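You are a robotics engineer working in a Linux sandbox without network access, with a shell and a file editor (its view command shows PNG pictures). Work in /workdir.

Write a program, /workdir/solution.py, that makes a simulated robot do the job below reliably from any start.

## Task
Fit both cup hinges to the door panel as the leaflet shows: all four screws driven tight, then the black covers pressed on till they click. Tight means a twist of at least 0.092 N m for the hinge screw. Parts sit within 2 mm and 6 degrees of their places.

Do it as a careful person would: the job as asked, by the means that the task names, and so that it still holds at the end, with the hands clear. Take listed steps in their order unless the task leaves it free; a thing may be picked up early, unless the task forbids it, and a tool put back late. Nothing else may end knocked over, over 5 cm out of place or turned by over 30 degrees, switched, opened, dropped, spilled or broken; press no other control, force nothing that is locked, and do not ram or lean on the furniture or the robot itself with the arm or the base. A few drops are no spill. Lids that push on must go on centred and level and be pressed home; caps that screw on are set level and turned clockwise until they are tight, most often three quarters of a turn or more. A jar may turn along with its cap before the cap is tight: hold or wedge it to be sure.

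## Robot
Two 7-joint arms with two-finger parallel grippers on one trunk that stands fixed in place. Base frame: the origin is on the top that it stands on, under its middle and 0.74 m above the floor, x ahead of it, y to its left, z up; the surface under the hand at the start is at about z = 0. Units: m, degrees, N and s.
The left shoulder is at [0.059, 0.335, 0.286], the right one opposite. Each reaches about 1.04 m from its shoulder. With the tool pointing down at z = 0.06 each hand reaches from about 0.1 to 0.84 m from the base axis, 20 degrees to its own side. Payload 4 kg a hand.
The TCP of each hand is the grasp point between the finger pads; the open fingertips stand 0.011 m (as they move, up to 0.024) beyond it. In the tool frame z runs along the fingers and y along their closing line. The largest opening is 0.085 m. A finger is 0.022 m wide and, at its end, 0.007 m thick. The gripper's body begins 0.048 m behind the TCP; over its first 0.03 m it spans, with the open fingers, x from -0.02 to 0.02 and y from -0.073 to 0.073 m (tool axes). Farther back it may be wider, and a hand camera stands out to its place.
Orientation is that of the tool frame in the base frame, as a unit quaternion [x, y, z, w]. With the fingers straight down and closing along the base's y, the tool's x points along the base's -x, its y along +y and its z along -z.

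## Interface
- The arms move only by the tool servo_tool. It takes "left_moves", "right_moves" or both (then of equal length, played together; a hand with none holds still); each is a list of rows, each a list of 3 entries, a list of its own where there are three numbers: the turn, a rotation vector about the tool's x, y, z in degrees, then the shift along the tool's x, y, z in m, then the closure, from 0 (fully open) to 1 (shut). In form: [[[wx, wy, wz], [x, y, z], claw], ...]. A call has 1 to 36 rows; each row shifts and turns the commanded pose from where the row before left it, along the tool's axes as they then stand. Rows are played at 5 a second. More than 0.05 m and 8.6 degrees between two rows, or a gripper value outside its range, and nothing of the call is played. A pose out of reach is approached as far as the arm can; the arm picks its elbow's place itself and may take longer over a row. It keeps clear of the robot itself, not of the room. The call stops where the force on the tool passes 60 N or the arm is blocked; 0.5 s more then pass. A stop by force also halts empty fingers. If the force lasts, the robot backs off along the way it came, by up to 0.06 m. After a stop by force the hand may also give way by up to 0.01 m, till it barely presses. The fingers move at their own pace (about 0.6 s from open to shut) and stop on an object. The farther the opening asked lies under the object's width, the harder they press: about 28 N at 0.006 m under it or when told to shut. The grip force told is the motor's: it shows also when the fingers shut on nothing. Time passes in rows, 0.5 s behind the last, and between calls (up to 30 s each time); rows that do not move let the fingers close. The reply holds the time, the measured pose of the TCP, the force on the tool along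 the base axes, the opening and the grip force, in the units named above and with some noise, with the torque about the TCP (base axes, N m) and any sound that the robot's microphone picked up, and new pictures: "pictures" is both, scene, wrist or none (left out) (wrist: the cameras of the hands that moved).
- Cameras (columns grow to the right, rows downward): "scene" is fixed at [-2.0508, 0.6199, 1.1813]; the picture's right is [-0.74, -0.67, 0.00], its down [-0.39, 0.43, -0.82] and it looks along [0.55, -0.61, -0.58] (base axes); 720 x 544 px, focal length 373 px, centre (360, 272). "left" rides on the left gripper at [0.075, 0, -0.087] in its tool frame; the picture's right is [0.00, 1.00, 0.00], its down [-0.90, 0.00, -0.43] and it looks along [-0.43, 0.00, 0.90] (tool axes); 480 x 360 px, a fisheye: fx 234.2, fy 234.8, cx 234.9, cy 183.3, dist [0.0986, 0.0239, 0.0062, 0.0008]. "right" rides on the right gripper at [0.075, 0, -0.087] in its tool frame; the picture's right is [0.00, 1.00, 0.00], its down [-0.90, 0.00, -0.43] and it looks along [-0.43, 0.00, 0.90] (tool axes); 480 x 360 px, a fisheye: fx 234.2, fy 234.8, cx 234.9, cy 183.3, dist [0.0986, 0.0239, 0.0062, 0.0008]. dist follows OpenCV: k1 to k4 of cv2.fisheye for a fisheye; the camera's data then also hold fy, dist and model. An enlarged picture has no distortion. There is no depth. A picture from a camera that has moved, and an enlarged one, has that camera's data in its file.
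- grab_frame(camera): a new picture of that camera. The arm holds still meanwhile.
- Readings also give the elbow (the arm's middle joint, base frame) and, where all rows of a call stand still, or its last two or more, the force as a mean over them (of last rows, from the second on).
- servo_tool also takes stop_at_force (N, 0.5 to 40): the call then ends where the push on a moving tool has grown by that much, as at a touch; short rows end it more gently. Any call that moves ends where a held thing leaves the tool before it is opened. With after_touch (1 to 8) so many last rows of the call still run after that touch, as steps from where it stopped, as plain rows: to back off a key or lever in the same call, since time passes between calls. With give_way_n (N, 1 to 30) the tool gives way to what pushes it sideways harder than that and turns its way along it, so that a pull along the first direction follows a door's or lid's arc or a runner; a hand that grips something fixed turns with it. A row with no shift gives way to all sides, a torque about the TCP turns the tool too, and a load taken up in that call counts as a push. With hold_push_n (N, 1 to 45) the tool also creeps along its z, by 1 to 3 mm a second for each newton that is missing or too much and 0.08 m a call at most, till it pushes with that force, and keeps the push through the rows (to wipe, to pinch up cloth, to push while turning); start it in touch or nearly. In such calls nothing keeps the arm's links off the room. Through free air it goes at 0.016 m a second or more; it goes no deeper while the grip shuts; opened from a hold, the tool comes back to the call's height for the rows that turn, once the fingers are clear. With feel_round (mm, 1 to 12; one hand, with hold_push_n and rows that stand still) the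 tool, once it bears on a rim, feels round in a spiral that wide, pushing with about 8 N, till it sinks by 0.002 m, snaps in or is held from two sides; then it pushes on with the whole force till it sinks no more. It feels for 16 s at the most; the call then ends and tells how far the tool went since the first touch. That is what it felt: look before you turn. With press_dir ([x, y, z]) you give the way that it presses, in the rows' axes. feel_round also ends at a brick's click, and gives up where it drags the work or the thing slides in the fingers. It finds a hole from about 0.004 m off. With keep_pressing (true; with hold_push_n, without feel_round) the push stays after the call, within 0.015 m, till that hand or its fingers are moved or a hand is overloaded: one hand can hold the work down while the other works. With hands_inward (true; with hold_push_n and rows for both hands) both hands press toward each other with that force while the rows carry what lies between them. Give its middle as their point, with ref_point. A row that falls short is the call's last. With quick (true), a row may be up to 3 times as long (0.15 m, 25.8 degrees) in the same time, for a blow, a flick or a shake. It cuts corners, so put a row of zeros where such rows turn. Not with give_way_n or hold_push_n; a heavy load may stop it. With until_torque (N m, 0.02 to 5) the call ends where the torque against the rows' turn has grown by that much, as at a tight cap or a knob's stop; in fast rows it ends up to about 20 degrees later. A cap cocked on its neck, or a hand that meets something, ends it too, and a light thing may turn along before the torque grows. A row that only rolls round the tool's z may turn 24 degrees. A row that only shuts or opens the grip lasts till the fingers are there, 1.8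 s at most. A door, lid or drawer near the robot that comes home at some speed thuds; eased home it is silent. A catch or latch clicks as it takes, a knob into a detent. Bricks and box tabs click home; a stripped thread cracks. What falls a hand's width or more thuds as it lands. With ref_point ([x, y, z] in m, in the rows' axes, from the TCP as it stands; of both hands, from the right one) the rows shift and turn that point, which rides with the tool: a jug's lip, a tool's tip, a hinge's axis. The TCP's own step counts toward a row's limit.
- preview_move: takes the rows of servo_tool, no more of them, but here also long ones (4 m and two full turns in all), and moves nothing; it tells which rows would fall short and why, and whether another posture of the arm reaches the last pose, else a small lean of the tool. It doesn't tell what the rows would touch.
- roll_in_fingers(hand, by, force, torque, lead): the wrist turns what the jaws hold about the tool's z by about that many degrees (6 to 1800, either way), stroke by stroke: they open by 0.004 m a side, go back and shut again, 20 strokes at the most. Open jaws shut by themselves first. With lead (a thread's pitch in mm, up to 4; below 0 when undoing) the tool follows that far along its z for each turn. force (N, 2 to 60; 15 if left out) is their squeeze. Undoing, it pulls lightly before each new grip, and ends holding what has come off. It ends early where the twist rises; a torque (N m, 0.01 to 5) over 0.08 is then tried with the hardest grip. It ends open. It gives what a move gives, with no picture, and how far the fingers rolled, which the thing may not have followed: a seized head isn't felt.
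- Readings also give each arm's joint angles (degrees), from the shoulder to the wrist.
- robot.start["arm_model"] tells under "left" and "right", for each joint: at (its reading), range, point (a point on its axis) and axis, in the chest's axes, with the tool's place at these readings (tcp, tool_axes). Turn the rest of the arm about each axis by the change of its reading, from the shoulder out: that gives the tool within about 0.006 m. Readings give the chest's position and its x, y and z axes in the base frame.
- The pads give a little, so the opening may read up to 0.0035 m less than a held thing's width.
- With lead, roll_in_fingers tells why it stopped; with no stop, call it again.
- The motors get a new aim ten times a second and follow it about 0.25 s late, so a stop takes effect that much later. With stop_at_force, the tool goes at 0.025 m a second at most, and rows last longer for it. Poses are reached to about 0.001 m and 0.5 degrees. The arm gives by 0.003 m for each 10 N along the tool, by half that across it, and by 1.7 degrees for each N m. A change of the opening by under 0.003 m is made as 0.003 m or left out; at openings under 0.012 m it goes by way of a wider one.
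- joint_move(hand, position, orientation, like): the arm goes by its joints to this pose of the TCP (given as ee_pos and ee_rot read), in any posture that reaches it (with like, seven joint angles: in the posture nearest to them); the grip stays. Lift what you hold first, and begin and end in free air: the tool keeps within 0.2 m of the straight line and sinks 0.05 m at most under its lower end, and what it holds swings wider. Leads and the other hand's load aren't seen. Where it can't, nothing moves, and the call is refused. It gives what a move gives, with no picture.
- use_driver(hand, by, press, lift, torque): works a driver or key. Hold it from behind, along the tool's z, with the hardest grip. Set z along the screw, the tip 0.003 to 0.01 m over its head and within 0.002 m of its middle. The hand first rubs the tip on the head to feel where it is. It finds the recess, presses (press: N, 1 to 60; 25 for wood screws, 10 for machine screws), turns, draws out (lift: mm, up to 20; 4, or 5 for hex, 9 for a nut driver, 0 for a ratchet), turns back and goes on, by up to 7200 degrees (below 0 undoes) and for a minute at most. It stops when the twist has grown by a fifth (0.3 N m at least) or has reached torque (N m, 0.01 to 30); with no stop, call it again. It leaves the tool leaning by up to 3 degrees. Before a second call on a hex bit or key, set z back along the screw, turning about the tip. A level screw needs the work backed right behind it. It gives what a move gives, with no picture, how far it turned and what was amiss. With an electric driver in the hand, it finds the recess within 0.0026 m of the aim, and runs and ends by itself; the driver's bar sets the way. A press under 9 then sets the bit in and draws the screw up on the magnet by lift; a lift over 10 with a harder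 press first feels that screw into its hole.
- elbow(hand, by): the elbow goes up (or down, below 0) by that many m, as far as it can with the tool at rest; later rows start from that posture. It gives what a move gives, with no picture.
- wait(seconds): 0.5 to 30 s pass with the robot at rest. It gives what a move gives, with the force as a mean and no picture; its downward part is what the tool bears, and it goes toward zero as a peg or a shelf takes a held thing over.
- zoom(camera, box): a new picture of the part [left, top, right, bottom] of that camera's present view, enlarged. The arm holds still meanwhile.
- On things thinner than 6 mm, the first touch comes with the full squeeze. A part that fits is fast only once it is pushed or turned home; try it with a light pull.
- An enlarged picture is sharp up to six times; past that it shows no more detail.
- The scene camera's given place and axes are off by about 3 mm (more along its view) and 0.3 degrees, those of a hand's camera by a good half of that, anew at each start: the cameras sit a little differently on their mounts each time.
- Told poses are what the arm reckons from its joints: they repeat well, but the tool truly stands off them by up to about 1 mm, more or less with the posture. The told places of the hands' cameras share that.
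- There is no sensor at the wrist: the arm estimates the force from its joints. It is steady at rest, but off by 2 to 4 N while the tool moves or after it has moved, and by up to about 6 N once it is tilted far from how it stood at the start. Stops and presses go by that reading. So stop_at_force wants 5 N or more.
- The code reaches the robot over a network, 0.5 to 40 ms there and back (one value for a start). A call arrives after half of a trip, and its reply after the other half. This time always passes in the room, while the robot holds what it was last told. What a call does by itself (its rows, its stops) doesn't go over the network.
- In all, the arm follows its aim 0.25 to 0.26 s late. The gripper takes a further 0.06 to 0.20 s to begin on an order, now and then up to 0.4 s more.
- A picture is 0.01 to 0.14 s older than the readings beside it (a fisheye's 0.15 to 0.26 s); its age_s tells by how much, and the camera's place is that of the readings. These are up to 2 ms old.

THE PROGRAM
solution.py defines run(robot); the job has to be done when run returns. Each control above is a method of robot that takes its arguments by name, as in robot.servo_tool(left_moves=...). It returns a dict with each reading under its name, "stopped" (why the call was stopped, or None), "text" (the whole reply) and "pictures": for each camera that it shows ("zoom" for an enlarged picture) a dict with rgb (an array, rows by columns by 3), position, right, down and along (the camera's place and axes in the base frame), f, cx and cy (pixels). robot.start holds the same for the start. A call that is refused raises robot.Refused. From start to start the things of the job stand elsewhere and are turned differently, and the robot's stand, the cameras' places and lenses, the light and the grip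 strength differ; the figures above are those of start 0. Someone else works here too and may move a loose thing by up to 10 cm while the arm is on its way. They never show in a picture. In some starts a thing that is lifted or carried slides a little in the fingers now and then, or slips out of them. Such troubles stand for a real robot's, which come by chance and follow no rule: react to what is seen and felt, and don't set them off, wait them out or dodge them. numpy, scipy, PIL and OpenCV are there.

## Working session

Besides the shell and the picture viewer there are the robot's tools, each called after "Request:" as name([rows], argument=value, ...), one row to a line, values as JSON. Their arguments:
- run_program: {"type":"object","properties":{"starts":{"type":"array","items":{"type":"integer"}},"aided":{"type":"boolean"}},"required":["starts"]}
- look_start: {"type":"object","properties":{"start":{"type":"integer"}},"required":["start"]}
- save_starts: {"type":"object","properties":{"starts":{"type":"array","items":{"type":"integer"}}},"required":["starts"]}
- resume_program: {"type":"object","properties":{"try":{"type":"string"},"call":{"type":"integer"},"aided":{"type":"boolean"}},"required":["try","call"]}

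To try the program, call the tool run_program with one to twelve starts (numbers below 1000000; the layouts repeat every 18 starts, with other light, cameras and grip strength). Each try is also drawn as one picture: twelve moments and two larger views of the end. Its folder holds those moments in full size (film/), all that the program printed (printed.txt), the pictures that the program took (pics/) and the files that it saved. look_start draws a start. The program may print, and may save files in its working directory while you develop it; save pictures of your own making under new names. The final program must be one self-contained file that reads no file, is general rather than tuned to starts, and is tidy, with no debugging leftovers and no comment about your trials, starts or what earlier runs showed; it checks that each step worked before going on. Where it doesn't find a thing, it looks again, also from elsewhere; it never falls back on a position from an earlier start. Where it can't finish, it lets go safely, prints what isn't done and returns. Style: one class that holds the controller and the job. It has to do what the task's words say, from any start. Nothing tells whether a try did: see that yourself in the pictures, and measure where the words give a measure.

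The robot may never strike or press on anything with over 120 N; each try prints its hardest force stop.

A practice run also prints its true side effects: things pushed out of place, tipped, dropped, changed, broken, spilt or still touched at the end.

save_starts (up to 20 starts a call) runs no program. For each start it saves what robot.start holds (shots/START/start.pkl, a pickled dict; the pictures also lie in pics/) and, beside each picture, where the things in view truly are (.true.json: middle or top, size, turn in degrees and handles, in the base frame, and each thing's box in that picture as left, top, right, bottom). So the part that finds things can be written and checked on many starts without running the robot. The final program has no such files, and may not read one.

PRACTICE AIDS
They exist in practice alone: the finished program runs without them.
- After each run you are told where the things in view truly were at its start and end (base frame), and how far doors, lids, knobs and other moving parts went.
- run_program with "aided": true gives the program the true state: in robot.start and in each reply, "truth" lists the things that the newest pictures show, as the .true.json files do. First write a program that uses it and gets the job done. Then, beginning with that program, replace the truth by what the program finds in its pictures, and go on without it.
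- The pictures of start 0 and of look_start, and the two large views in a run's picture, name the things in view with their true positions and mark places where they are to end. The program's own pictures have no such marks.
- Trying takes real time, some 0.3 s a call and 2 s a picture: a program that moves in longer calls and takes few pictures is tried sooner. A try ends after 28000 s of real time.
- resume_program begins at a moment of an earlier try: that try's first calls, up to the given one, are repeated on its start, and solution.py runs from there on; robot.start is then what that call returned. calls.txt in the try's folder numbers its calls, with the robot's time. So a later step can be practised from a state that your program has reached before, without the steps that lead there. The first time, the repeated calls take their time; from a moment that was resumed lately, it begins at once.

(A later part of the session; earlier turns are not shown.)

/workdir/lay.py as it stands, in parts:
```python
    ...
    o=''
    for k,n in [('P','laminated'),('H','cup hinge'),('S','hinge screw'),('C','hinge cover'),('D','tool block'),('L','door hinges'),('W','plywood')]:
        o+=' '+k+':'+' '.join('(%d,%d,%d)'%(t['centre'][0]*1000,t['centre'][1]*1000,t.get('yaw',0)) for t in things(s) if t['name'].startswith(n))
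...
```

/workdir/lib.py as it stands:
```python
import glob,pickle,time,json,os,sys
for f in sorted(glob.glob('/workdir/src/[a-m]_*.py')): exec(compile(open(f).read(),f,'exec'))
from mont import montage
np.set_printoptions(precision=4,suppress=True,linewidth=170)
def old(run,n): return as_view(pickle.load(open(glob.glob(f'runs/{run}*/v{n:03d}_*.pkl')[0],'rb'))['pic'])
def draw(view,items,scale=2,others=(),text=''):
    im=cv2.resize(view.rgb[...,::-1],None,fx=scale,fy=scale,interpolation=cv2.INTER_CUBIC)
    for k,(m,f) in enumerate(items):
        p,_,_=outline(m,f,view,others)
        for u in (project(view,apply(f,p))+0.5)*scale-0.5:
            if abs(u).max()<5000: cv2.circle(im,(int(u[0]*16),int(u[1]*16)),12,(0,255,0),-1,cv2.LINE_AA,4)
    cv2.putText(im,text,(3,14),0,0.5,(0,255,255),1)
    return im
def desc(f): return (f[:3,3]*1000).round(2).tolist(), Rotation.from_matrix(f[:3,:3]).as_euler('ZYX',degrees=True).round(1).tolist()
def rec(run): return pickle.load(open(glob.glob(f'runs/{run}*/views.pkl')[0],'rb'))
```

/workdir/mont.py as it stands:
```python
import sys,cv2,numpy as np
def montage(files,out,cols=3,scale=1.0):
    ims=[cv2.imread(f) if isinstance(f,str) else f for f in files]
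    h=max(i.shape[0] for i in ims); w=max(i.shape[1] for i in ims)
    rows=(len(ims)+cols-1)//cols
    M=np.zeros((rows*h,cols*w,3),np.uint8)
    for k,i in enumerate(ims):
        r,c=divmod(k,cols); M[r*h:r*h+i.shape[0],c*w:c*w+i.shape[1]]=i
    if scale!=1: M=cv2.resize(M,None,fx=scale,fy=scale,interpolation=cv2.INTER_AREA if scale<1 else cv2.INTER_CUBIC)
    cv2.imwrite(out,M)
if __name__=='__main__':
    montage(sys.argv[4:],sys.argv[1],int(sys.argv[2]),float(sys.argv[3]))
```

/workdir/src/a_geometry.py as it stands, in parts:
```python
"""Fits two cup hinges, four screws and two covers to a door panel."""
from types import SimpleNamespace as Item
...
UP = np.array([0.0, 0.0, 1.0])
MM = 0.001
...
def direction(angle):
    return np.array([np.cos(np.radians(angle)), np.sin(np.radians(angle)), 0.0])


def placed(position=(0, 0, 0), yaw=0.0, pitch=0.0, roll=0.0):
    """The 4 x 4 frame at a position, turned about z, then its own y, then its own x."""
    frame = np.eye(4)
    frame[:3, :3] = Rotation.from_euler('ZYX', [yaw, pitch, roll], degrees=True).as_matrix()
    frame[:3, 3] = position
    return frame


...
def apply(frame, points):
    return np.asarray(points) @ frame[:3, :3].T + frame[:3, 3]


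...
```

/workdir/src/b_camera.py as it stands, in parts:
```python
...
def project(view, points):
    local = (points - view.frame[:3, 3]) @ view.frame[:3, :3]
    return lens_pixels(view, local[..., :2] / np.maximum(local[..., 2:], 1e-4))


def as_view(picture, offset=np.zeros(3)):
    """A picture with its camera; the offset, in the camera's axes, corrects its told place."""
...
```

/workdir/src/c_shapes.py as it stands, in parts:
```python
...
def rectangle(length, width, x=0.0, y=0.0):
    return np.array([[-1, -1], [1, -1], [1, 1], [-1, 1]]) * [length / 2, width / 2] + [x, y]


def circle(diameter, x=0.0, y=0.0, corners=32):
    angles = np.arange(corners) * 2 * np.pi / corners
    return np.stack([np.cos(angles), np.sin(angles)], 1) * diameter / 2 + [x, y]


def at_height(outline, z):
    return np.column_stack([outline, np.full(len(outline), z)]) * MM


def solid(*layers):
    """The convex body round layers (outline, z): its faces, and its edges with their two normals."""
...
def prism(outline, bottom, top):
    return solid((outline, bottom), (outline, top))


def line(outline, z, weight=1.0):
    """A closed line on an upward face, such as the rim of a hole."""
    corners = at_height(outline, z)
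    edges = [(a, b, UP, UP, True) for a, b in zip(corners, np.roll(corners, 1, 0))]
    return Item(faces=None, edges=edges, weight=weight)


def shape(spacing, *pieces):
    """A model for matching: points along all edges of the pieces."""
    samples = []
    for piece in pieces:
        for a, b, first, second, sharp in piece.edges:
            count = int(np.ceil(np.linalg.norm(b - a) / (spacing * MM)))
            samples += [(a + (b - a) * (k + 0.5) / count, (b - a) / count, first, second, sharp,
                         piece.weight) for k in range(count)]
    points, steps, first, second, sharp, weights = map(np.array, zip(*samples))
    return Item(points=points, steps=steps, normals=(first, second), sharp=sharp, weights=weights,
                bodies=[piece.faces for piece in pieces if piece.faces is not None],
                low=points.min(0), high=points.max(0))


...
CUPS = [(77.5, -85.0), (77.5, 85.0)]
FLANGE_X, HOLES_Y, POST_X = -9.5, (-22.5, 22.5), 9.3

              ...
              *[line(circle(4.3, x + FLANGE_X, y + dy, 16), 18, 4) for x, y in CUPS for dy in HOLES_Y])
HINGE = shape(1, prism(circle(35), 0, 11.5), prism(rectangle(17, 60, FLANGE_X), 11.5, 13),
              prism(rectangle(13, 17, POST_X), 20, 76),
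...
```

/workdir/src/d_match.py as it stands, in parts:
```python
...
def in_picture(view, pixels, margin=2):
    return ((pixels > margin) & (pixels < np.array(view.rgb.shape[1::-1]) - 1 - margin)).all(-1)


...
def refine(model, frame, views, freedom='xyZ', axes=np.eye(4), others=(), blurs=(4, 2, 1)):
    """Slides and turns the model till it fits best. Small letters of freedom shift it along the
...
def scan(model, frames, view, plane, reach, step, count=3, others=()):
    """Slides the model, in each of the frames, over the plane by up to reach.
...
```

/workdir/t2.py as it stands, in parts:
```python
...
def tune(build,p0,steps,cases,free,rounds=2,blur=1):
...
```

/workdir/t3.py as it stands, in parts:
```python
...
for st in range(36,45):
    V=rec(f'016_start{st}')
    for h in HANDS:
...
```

View /workdir/pics/m1.png

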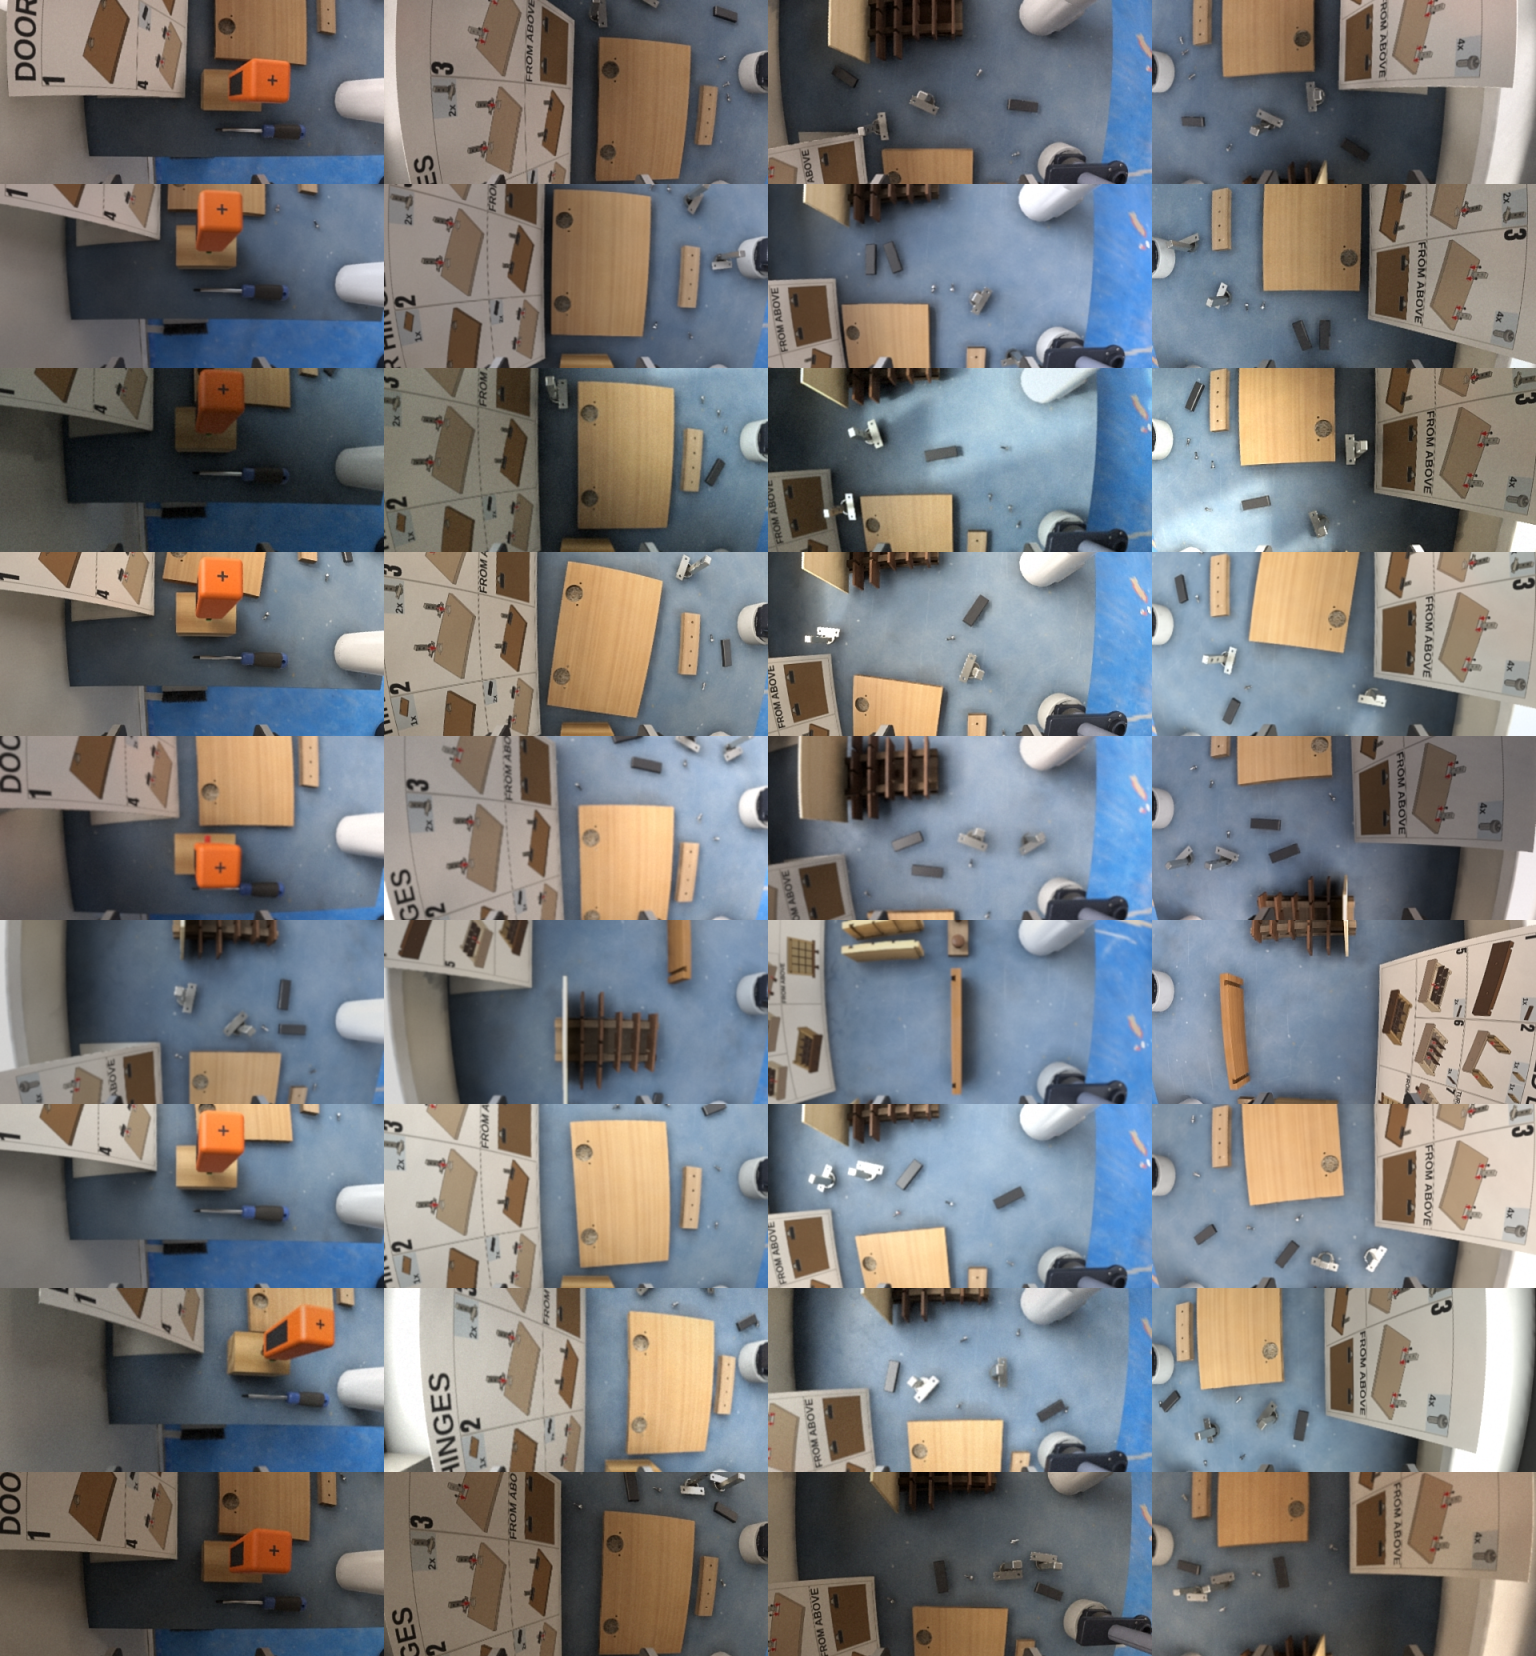

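```bash
cd /workdir
python - <<'E'
s=open('src/c_shapes.py').read()
s=s[:s.index('HINGE = shape')]
s=s.replace("-9.5, (-22.5, 22.5), 9.3","-9.5, (-22.5, 22.5), 10.0")
s=s.replace('''def at_height''','''def bevelled(length, width, bevel, x=0.0):
    return np.vstack([rectangle(length, width - 2 * bevel, x), rectangle(length - 2 * bevel, width, x)])


def at_height''')
s+='''FOOT = [prism(circle(34.9), 0, 11.5), prism(rectangle(17, 59.8, FLANGE_X), 11.5, 13.1),
        *[line(circle(5.7, FLANGE_X, y, 16), 13.1, 3) for y in HOLES_Y]]
HINGE_FOOT = shape(1, *FOOT)
HINGE = shape(1, *FOOT, solid((bevelled(12.7, 16.9, 0.75, POST_X), 20), (bevelled(12.7, 16.9, 0.75, POST_X), 74.3),
                              (rectangle(11.2, 15.4, POST_X), 75)))
COVER = shape(1, solid((rectangle(23, 66), 0), (rectangle(23, 66), 8.5), (rectangle(20, 63), 10)))
SCREW = shape(0.4, solid((circle(8.8), -2.5), (circle(8.8), 1.0), (circle(7), 2.5)),
              solid((circle(4), -2.5), (circle(4), -13.7), (circle(2.5), -14.5)))

'''
open('src/c_shapes.py','w').write(s)
E
cat > t4.py <<'E'
from lib import *
from t2 import tune
# screw shape from close-ups
def screw(hd,h0,h1,td,h2,sd,s1,tip,rd,cr):
    return shape(0.4, solid((circle(hd), h0), (circle(hd), h1), (circle(td), h2)), solid((circle(sd), h0), (circle(sd), s1), (circle(cr), tip)), line(circle(rd),h2))
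p0=dict(hd=8.8,h0=-2.5,h1=1,td=7,h2=2.5,sd=4,s1=-13.7,tip=-14.5,rd=5.6,cr=2.5)
cases=[]
def ground(v,z,px=(240,240)):
    d=v.frame[:3,:3]@np.array([*((np.array(px)-v.centre)/v.focus),1]); return v.frame[:3,3]+d*(z-v.frame[2,3])/d[2]
for run,n,z in (('004',8,0),('007',5,0),('007',6,0),('007',8,.018),('008',6,0),('008',7,0),('008',9,.018),('009',1,.018),('010',1,.018),('010',2,.018)):
    v=old(run,n); c=ground(v,z+.0044); m=screw(**p0)
    hyp=scan(m,[placed(c,y,79) for y in range(0,360,10)],v,placed(c),0.012,0.00025,5)
    r=sorted([refine(m,f,[v]) for s,f in hyp],key=lambda a:-a[1]); print(run,n,[round(float(h[0]),2) for h in hyp],[round(float(a[1]),2) for a in r],desc(r[0][0])); cases.append((v,r[0][0]))
p,fr=tune(screw,p0,dict(hd=.15,h1=.3,td=.2,h2=.2,sd=.1,s1=.3,tip=.3,rd=.2,cr=.4),cases,'xyzZ',blur=2)
for f in fr: print(desc(f))
ims=[]
for (v,_),f in zip(cases,fr):
    im=draw(v,[(screw(**p),f)],1.5); u=(project(v,apply(f,[0,0,-.006]))*1.5).astype(int); ims.append(cv2.getRectSubPix(im,(340,340),tuple(map(float,u))))
montage(ims,'pics/m1.png',5)
E
time python t4.py
```

```text
004 8 [0.32, 0.28, 0.24, 0.24, 0.23] [0.26, 0.18, 0.16, 0.15, 0.05] ([190.43, -199.19, 4.4], [-129.6, 79.0, 0.0])
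007 5 [0.29, 0.28, 0.27, 0.26, 0.26] [0.25, 0.18, 0.17, 0.17, 0.14] ([188.19, -200.18, 4.4], [-126.5, 79.0, 0.0])
007 6 [0.32, 0.3, 0.3, 0.29, 0.27] [0.22, 0.17, 0.17, 0.17, 0.14] ([188.44, -200.0, 4.4], [-126.8, 79.0, 0.0])
007 8 [0.08, 0.08, 0.07, 0.07, 0.07] [0.02, 0.01, 0.01, 0.01, 0.01] ([278.86, 105.13, 22.4], [-176.0, 79.0, 0.0])
008 6 [0.32, 0.28, 0.26, 0.26, 0.24] [0.31, 0.19, 0.18, 0.18, 0.17] ([189.59, -201.02, 4.4], [-133.5, 79.0, -0.0])
008 7 [0.37, 0.33, 0.31, 0.31, 0.31] [0.26, 0.22, 0.17, 0.16, 0.11] ([189.49, -200.32, 4.4], [-133.4, 79.0, -0.0])
008 9 [0.34, 0.3, 0.29, 0.28, 0.28] [0.2, 0.19, 0.16, 0.15, 0.1] ([280.23, 121.48, 22.4], [-82.7, 79.0, -0.0])
009 1 [0.27, 0.26, 0.25, 0.25, 0.25] [0.19, 0.11, 0.1, 0.09, 0.07] ([281.6, 120.51, 22.4], [-84.9, 79.0, -0.0])
010 1 [0.28, 0.27, 0.26, 0.26, 0.26] [0.31, 0.19, 0.18, 0.16, 0.11] ([280.2, 121.51, 22.4], [-85.3, 79.0, -0.0])
010 2 [0.35, 0.27, 0.27, 0.24, 0.23] [0.3, 0.2, 0.16, 0.13, 0.13] ([280.08, 121.51, 22.4], [-87.9, 79.0, -0.0])
start 0.28956657356888466
0.312 {'hd': 9.1, 'h0': -2.5, 'h1': 1, 'td': 7, 'h2': 2.5, 'sd': 3.9, 's1': -12.8, 'tip': -14.5, 'rd': 5.6, 'cr': 2.9}
0.313 {'hd': 9.175, 'h0': -2.5, 'h1': 1, 'td': 7, 'h2': 2.5, 'sd': 3.85, 's1': -12.8, 'tip': -14.5, 'rd': 5.6, 'cr': 2.9}
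([190.5, -198.75, 11.26], [-130.3, 79.0, 0.0])
([188.1, -199.8, 5.11], [-128.2, 79.0, 0.0])
([188.57, -199.37, 5.28], [-128.8, 79.0, -0.0])
([278.8, 105.22, 26.0], [-177.4, 79.0, 0.0])
([190.27, -200.33, 1.64], [-133.6, 79.0, -0.0])
([190.94, -198.69, 0.84], [-133.1, 79.0, -0.0])
([279.68, 121.37, 16.83], [-85.9, 79.0, -0.0])
([280.51, 120.09, 26.86], [-86.7, 79.0, -0.0])
([280.28, 122.74, 18.64], [-85.1, 79.0, 0.0])
([280.22, 122.76, 18.62], [-87.0, 79.0, -0.0])
real	0m10.628s
user	0m10.594s
sys	0m0.155s
```

View /workdir/pics/m1.png

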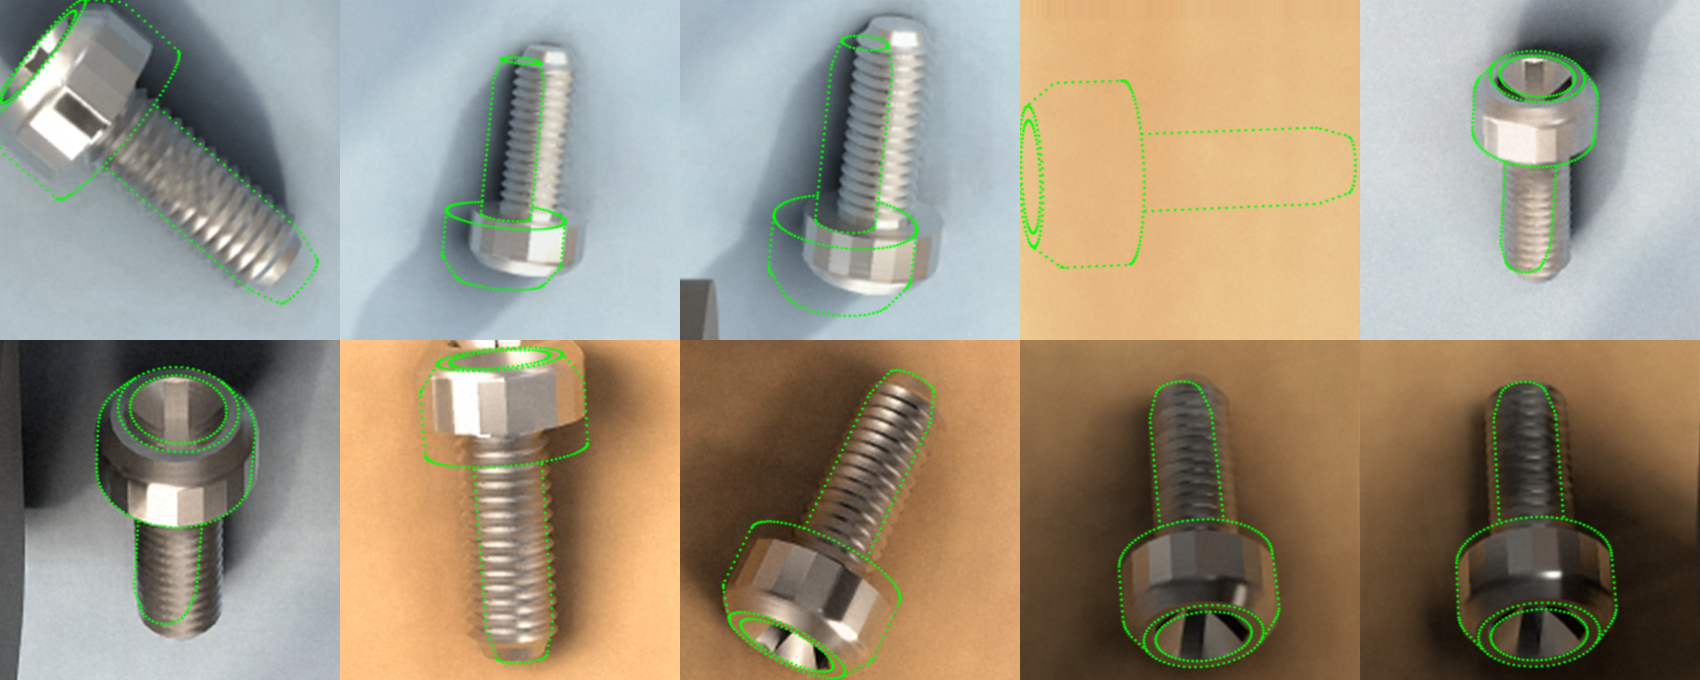

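```bash
cd /workdir && python - <<'E'
s=open('src/c_shapes.py').read()
s=s.replace('''def shape(spacing''','''def thread(diameter, bottom, top, pitch, weight):
    """The ridges of a thread, as far as they face the eye."""
    turns = np.arange(0, (top - bottom) / pitch, 1 / 12)
    normals = np.array([direction(360 * turn) for turn in turns])
    corners = (normals * diameter / 2 + UP * (bottom + pitch * turns[:, None])) * MM
    edges = [(a, b, n, m, True) for a, b, n, m in zip(corners, corners[1:], normals, normals[1:])]
    return Item(faces=None, edges=edges, weight=weight)


def facets(diameter, bottom, top, weight):
    """Lines up a round wall, for the edges between its flats."""
    normals = [direction(angle) for angle in range(0, 360, 20)]
    edges = [(*[(n * diameter / 2 + UP * z) * MM for z in (bottom, top)], n, n, True) for n in normals]
    return Item(faces=None, edges=edges, weight=weight)


def shape(spacing''')
open('src/c_shapes.py','w').write(s)
s=open('t4.py').read()
s=s.replace("line(circle(rd),h2))","line(circle(rd),h2), thread(sd+.05,s1,h0-1,0.6,TW), facets(hd+.05,h0,h1,FW))")
s=s.replace("p0=dict(hd=8.8,h0=-2.5,h1=1,td=7,h2=2.5,sd=4,s1=-13.7,tip=-14.5,rd=5.6,cr=2.5)","p0=dict(hd=9,h0=-2.5,h1=0.8,td=7,h2=2.5,sd=4.8,s1=-13.5,tip=-14.5,rd=5.6,cr=3.6); TW=float(sys.argv[1]); FW=float(sys.argv[2])")
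s=s.replace("('007',8,.018),","('009',2,.018),").replace("0.012,0.00025,5","0.012,0.00015,5").replace("refine(m,f,[v])","refine(m,f,[v],blurs=(3,1.5))").replace("'xyzZ',blur=2","'xyZ',blur=1.5")
open('t4.py','w').write(s)
E
time python t4.py 0.35 0.7
```

```text
004 8 [0.22, 0.21, 0.18, 0.18, 0.17] [0.23, 0.19, 0.15, 0.15, 0.14] ([190.62, -199.32, 4.4], [-129.3, 79.0, 0.0])
007 5 [0.19, 0.18, 0.18, 0.17, 0.16] [0.19, 0.18, 0.15, 0.15, 0.14] ([188.37, -199.79, 4.4], [-134.2, 79.0, 0.0])
007 6 [0.23, 0.23, 0.19, 0.19, 0.19] [0.22, 0.2, 0.17, 0.15, 0.13] ([190.09, -200.36, 4.4], [-129.4, 79.0, 0.0])
009 2 [0.21, 0.19, 0.17, 0.17, 0.17] [0.1, 0.1, 0.08, 0.06, 0.05] ([279.78, 131.47, 22.4], [87.8, 79.0, 0.0])
008 6 [0.27, 0.19, 0.19, 0.18, 0.18] [0.27, 0.17, 0.17, 0.16, 0.16] ([189.45, -201.41, 4.4], [-128.4, 79.0, 0.0])
008 7 [0.27, 0.2, 0.19, 0.19, 0.19] [0.25, 0.14, 0.13, 0.13, 0.12] ([189.58, -200.39, 4.4], [-129.5, 79.0, 0.0])
008 9 [0.21, 0.2, 0.2, 0.19, 0.19] [0.2, 0.19, 0.18, 0.15, 0.14] ([278.08, 130.69, 22.4], [-177.6, 79.0, 0.0])
009 1 [0.19, 0.18, 0.17, 0.16, 0.16] [0.17, 0.17, 0.12, 0.07, 0.04] ([281.49, 119.77, 22.4], [-87.7, 79.0, -0.0])
010 1 [0.25, 0.17, 0.17, 0.16, 0.16] [0.27, 0.21, 0.14, 0.14, 0.13] ([280.25, 120.71, 22.4], [-87.4, 79.0, -0.0])
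010 2 [0.2, 0.16, 0.15, 0.14, 0.14] [0.22, 0.14, 0.13, 0.11, 0.1] ([280.16, 121.49, 22.4], [-87.1, 79.0, 0.0])
start 0.2113777465995601
0.314 {'hd': 8.85, 'h0': -2.5, 'h1': 0.5, 'td': 7.4, 'h2': 1.7, 'sd': 4.7, 's1': -12.3, 'tip': -14.5, 'rd': 5.8, 'cr': 5.2}
0.329 {'hd': 8.925, 'h0': -2.5, 'h1': 0.5, 'td': 7.3, 'h2': 1.6, 'sd': 4.65, 's1': -12.45, 'tip': -14.05, 'rd': 5.8, 'cr': 5.2}
([190.02, -199.99, 4.4], [-130.1, 79.0, 0.0])
([188.37, -199.79, 4.4], [-134.9, 79.0, 0.0])
([190.11, -200.25, 4.4], [-130.3, 79.0, -0.0])
([279.9, 131.48, 22.4], [88.1, 79.0, -0.0])
([189.33, -201.49, 4.4], [-129.5, 79.0, 0.0])
([189.19, -200.83, 4.4], [-128.9, 79.0, 0.0])
([277.49, 130.87, 22.4], [-172.5, 79.0, -0.0])
([281.45, 119.7, 22.4], [-88.2, 79.0, -0.0])
([280.24, 120.74, 22.4], [-87.9, 79.0, -0.0])
([280.2, 120.72, 22.4], [-87.7, 79.0, -0.0])
real	0m15.062s
user	0m15.072s
sys	0m0.184s
```

View /workdir/pics/m1.png

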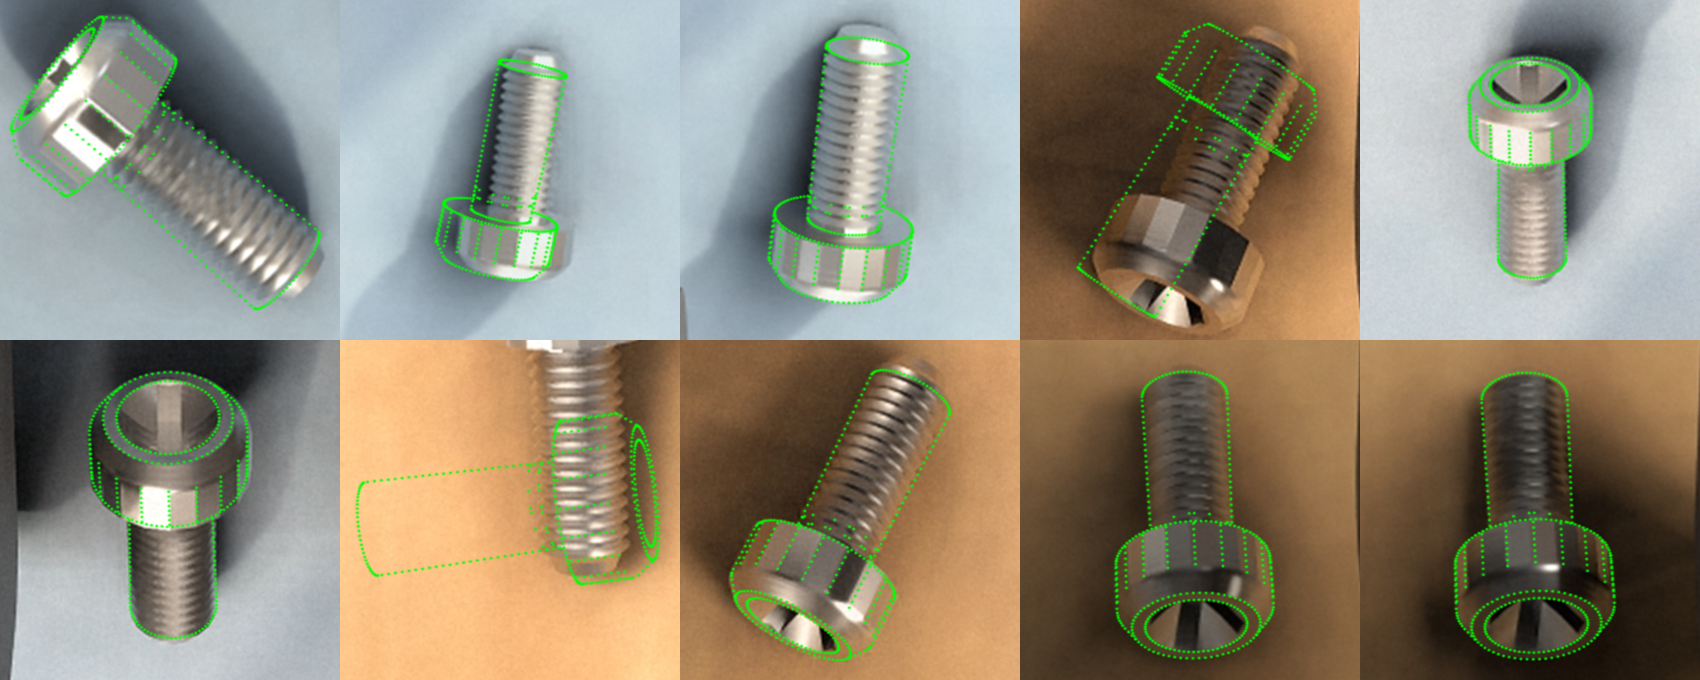

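```bash
cd /workdir && sed -i 's/thread(sd+.05,s1,h0-1,0.6,TW)/thread(sd+.2,s1,h0-1,0.5,TW)/; s/p0=dict(hd=9,h0=-2.5,h1=0.8,td=7,h2=2.5,sd=4.8,s1=-13.5,tip=-14.5,rd=5.6,cr=3.6)/p0=dict(hd=8.9,h0=-2.5,h1=0.6,td=7.2,h2=1.7,sd=4.7,s1=-13.7,tip=-14.8,rd=5.8,cr=3.6)/; s/s1=.3,tip=.3,rd=.2,cr=.4/tip=.3,rd=.2/' t4.py && time python t4.py 0.35 0.5
```

```text
004 8 [0.24, 0.18, 0.17, 0.17, 0.17] [0.25, 0.14, 0.14, 0.14, 0.13] ([190.08, -199.88, 4.4], [-129.5, 79.0, -0.0])
007 5 [0.17, 0.17, 0.17, 0.16, 0.16] [0.17, 0.17, 0.16, 0.13, 0.11] ([190.82, -192.8, 4.4], [125.1, 79.0, -0.0])
007 6 [0.24, 0.19, 0.19, 0.18, 0.18] [0.22, 0.15, 0.15, 0.15, 0.13] ([190.16, -200.27, 4.4], [-129.2, 79.0, 0.0])
009 2 [0.2, 0.16, 0.16, 0.16, 0.15] [0.24, 0.15, 0.14, 0.09, 0.08] ([281.16, 119.65, 22.4], [-88.5, 79.0, -0.0])
008 6 [0.26, 0.16, 0.16, 0.16, 0.16] [0.26, 0.16, 0.15, 0.15, 0.15] ([189.34, -201.48, 4.4], [-128.4, 79.0, 0.0])
008 7 [0.31, 0.18, 0.18, 0.18, 0.18] [0.29, 0.12, 0.12, 0.1, 0.1] ([189.27, -200.74, 4.4], [-129.8, 79.0, 0.0])
008 9 [0.21, 0.18, 0.18, 0.18, 0.18] [0.24, 0.16, 0.15, 0.14, 0.12] ([279.8, 119.66, 22.4], [-87.0, 79.0, -0.0])
009 1 [0.2, 0.18, 0.16, 0.16, 0.15] [0.23, 0.11, 0.11, 0.11, 0.09] ([281.46, 119.75, 22.4], [-87.6, 79.0, -0.0])
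010 1 [0.28, 0.17, 0.17, 0.17, 0.17] [0.34, 0.14, 0.12, 0.12, 0.12] ([280.25, 120.84, 22.4], [-87.4, 79.0, -0.0])
010 2 [0.26, 0.17, 0.17, 0.15, 0.15] [0.3, 0.15, 0.14, 0.11, 0.1] ([280.19, 120.81, 22.4], [-86.9, 79.0, 0.0])
start 0.25298623259222713
0.256 {'hd': 8.9, 'h0': -2.5, 'h1': 0.6, 'td': 7.4, 'h2': 1.7, 'sd': 4.8, 's1': -13.7, 'tip': -14.8, 'rd': 5.8, 'cr': 3.6}
0.256 {'hd': 8.9, 'h0': -2.5, 'h1': 0.6, 'td': 7.3, 'h2': 1.7, 'sd': 4.8, 's1': -13.7, 'tip': -14.8, 'rd': 5.8, 'cr': 3.6}
([190.09, -199.9, 4.4], [-129.4, 79.0, 0.0])
([190.81, -192.84, 4.4], [125.4, 79.0, -0.0])
([190.14, -200.33, 4.4], [-129.3, 79.0, 0.0])
([281.21, 119.67, 22.4], [-87.8, 79.0, 0.0])
([189.38, -201.46, 4.4], [-129.2, 79.0, 0.0])
([189.24, -200.76, 4.4], [-129.7, 79.0, 0.0])
([279.8, 119.68, 22.4], [-86.6, 79.0, -0.0])
([281.46, 119.76, 22.4], [-87.6, 79.0, -0.0])
([280.24, 120.83, 22.4], [-87.6, 79.0, -0.0])
([280.19, 120.81, 22.4], [-87.1, 79.0, -0.0])
real	0m13.752s
user	0m13.748s
sys	0m0.197s
```

View /workdir/pics/m1.png

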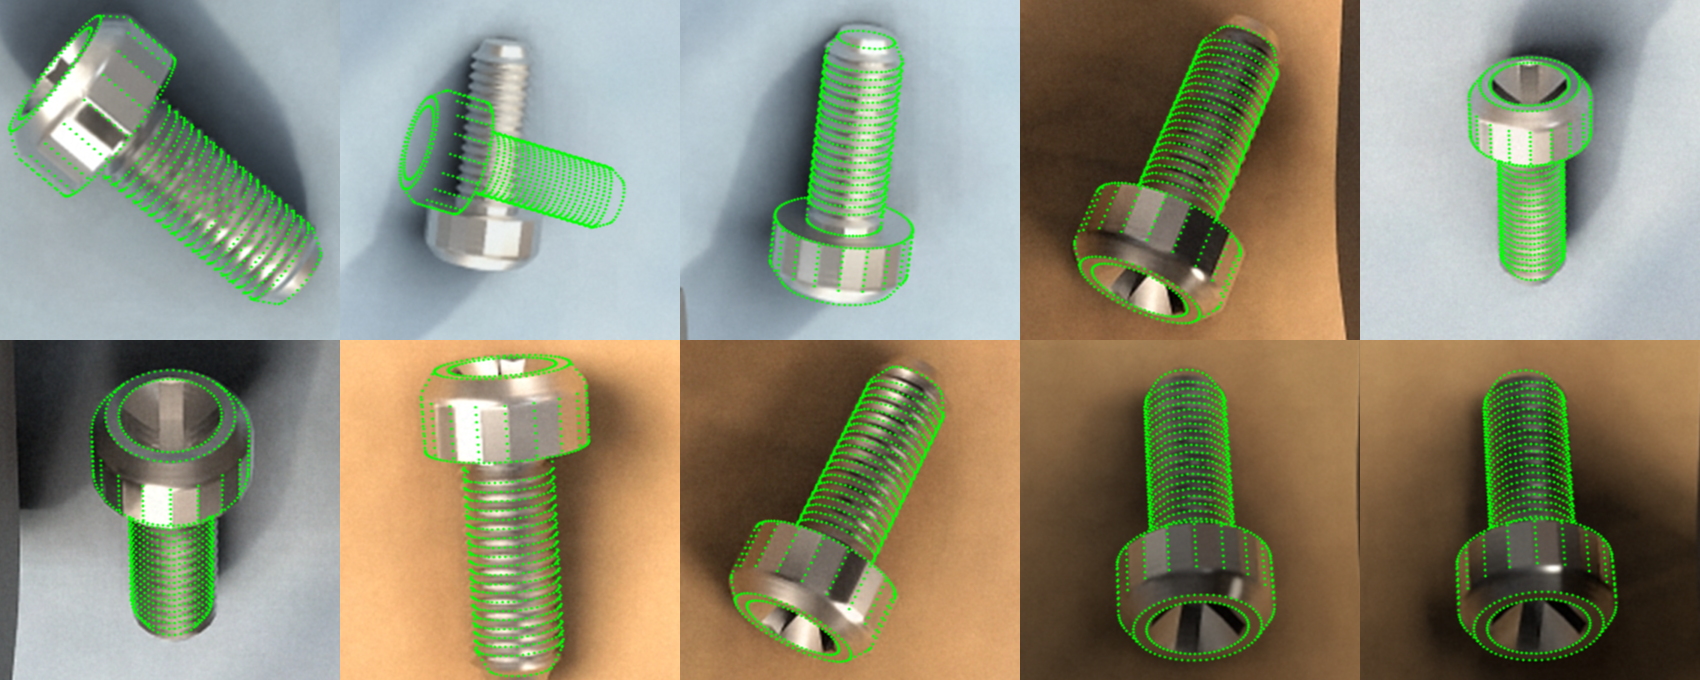

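```bash
cd /workdir && python - <<'E'
s=open('src/c_shapes.py').read()
s=s[:s.index('SCREW = shape')]
s+='''BOLT = [solid((circle(8.9), -2.1), (circle(8.9), 1.0), (circle(7.3), 2.1)),
        solid((circle(4.8), -2.1), (circle(4.8), -13.3), (circle(3.6), -14.4))]
SCREW_OUTLINE = shape(0.6, *BOLT)
SCREW = shape(0.4, *BOLT, line(circle(5.8), 2.1), thread(5.0, -13.3, -3.1, 0.5, 0.35),
              facets(8.95, -2.1, 1.0, 0.5))

'''
open('src/c_shapes.py','w').write(s)
E
cat >> lib.py <<'E'
def ground(v,z,px=(240,240)):
    d=v.frame[:3,:3]@np.array([*((np.array(px)-v.centre)/v.focus),1]); return v.frame[:3,3]+d*(z-v.frame[2,3])/d[2]
def truth(V,name):
    return list({tuple(t['centre']):t for v in V for t in v['truth'] if t['name'].startswith(name)}.values())
E
cat > t5.py <<'E'
from lib import *
kind=sys.argv[1]
res=[];ims=[];t0=time.time();n=0
for st in range(36,45):
    V=rec(f'016_start{st}'); T=truth(V,{'s':'hinge screw','h':'cup hinge','c':'hinge cover'}[kind]); py=truth(V,'lamin')[0]['centre'][1]
    for i,r in enumerate(V):
        if r['tag']!='tile': continue
        v=as_view(r['pic']); c=ground(v,0)
        if not(-0.4<c[1]-py<0.3 and c[0]<0.62): continue
        n+=1
        if kind=='s':
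            hyp=scan(SCREW_OUTLINE,[placed(c+UP*.0044,y,79) for y in range(0,360,15)],v,placed(c+UP*.004),0.13,0.0005,6); m=SCREW_OUTLINE; bl=(1.5,1)
        if kind=='h':
            hyp=scan(HINGE_FOOT,[placed(c,y) for y in range(0,360,6)],v,placed(c+UP*.013),0.13,0.001,5); m=HINGE; bl=(2,1)
        if kind=='c':
            hyp=scan(COVER,[placed(c,y) for y in range(0,180,5)],v,placed(c+UP*.008),0.13,0.001,5); m=COVER; bl=(2,1)
        rs=[(refine(m,f,[v],blurs=bl),s) for s,f in hyp]
        lim={'s':.008,'h':.006,'c':.006}[kind]
        for t in T:
            u=project(v,np.array([*t['centre'][:2],0.005]))
            if in_picture(v,u,25 if kind=='s' else 70):
                g=[(b,s) for (f,b),s in rs if np.linalg.norm(f[:2,3]-t['centre'][:2])<lim]
                b,s=max(g,default=(0,0)); res.append((1,b,s,cv2.getRectSubPix(v.rgb,(60,60) if kind=='s' else (200,200),tuple(map(float,u)))))
        for (f,b),s in rs:
            if min(np.linalg.norm(f[:2,3]-t['centre'][:2]) for t in T)>(0.015 if kind=='s' else .04):
                u=project(v,f[:3,3]); res.append((0,b,s,cv2.getRectSubPix(v.rgb,(60,60) if kind=='s' else (200,200),tuple(map(float,u)))))
print('time/tile',(time.time()-t0)/n,n)
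P=sorted([r for r in res if r[0]],key=lambda r:r[1]);N=sorted([r for r in res if not r[0]],key=lambda r:-r[1])
print('true',len(P),np.round([r[1] for r in P],2).tolist()[::2]);print('false',np.round([r[1] for r in N[:60]],2).tolist()[::2])
for r in P[:20]+N[:20]:
    im=cv2.resize(r[3][...,::-1],(130,130),interpolation=cv2.INTER_CUBIC);cv2.putText(im,'%.2f %.2f'%r[1:3],(2,12),0,.45,(0,255,255),1);ims.append(im)
montage(ims,f'pics/m_{kind}.png',10)
E
(python t5.py s > /tmp/s.txt; python t5.py c > /tmp/c.txt) & python t5.py h; wait; cat /tmp/s.txt /tmp/c.txt; python mont.py pics/m1.png 1 1 pics/m_s.png pics/m_h.png pics/m_c.png
```

```text
time/tile 0.8537442497511352 281
true 44 [0.0, 0.0, 0.38, 0.41, 0.43, 0.43, 0.45, 0.46, 0.47, 0.47, 0.48, 0.48, 0.5, 0.51, 0.52, 0.53, 0.55, 0.55, 0.55, 0.56, 0.59, 0.61]
false [0.34, 0.31, 0.3, 0.28, 0.28, 0.28, 0.27, 0.27, 0.26, 0.26, 0.26, 0.26, 0.26, 0.25, 0.25, 0.25, 0.25, 0.25, 0.25, 0.25, 0.24, 0.24, 0.24, 0.24, 0.24, 0.24, 0.24, 0.24, 0.23, 0.23]
time/tile 1.1098401537993625 281
true 122 [0.0, 0.0, 0.0, 0.0, 0.0, 0.0, 0.0, 0.0, 0.0, 0.0, 0.0, 0.0, 0.0, 0.0, 0.0, 0.0, 0.0, 0.0, 0.0, 0.0, 0.0, 0.0, 0.0, 0.0, 0.0, 0.0, 0.0, 0.0, 0.0, 0.0, 0.0, 0.0, 0.0, 0.0, 0.23, 0.25, 0.26, 0.26, 0.27, 0.27, 0.28, 0.28, 0.29, 0.29, 0.3, 0.3, 0.3, 0.3, 0.31, 0.31, 0.31, 0.31, 0.32, 0.32, 0.33, 0.33, 0.34, 0.34, 0.35, 0.36, 0.38]
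false [0.5, 0.49, 0.48, 0.46, 0.44, 0.44, 0.43, 0.43, 0.43, 0.43, 0.43, 0.42, 0.42, 0.42, 0.41, 0.41, 0.41, 0.41, 0.4, 0.4, 0.4, 0.4, 0.4, 0.4, 0.4, 0.4, 0.39, 0.39, 0.39, 0.39]
time/tile 0.5408617168983106 281
true 43 [0.0, 0.0, 0.34, 0.41, 0.43, 0.44, 0.46, 0.48, 0.51, 0.52, 0.54, 0.55, 0.56, 0.56, 0.56, 0.59, 0.6, 0.65, 0.66, 0.67, 0.69, 0.71]
false [0.45, 0.44, 0.42, 0.42, 0.42, 0.41, 0.41, 0.41, 0.4, 0.4, 0.39, 0.39, 0.39, 0.39, 0.39, 0.38, 0.38, 0.38, 0.38, 0.38, 0.38, 0.38, 0.37, 0.37, 0.37, 0.37, 0.37, 0.37, 0.37, 0.36]
```

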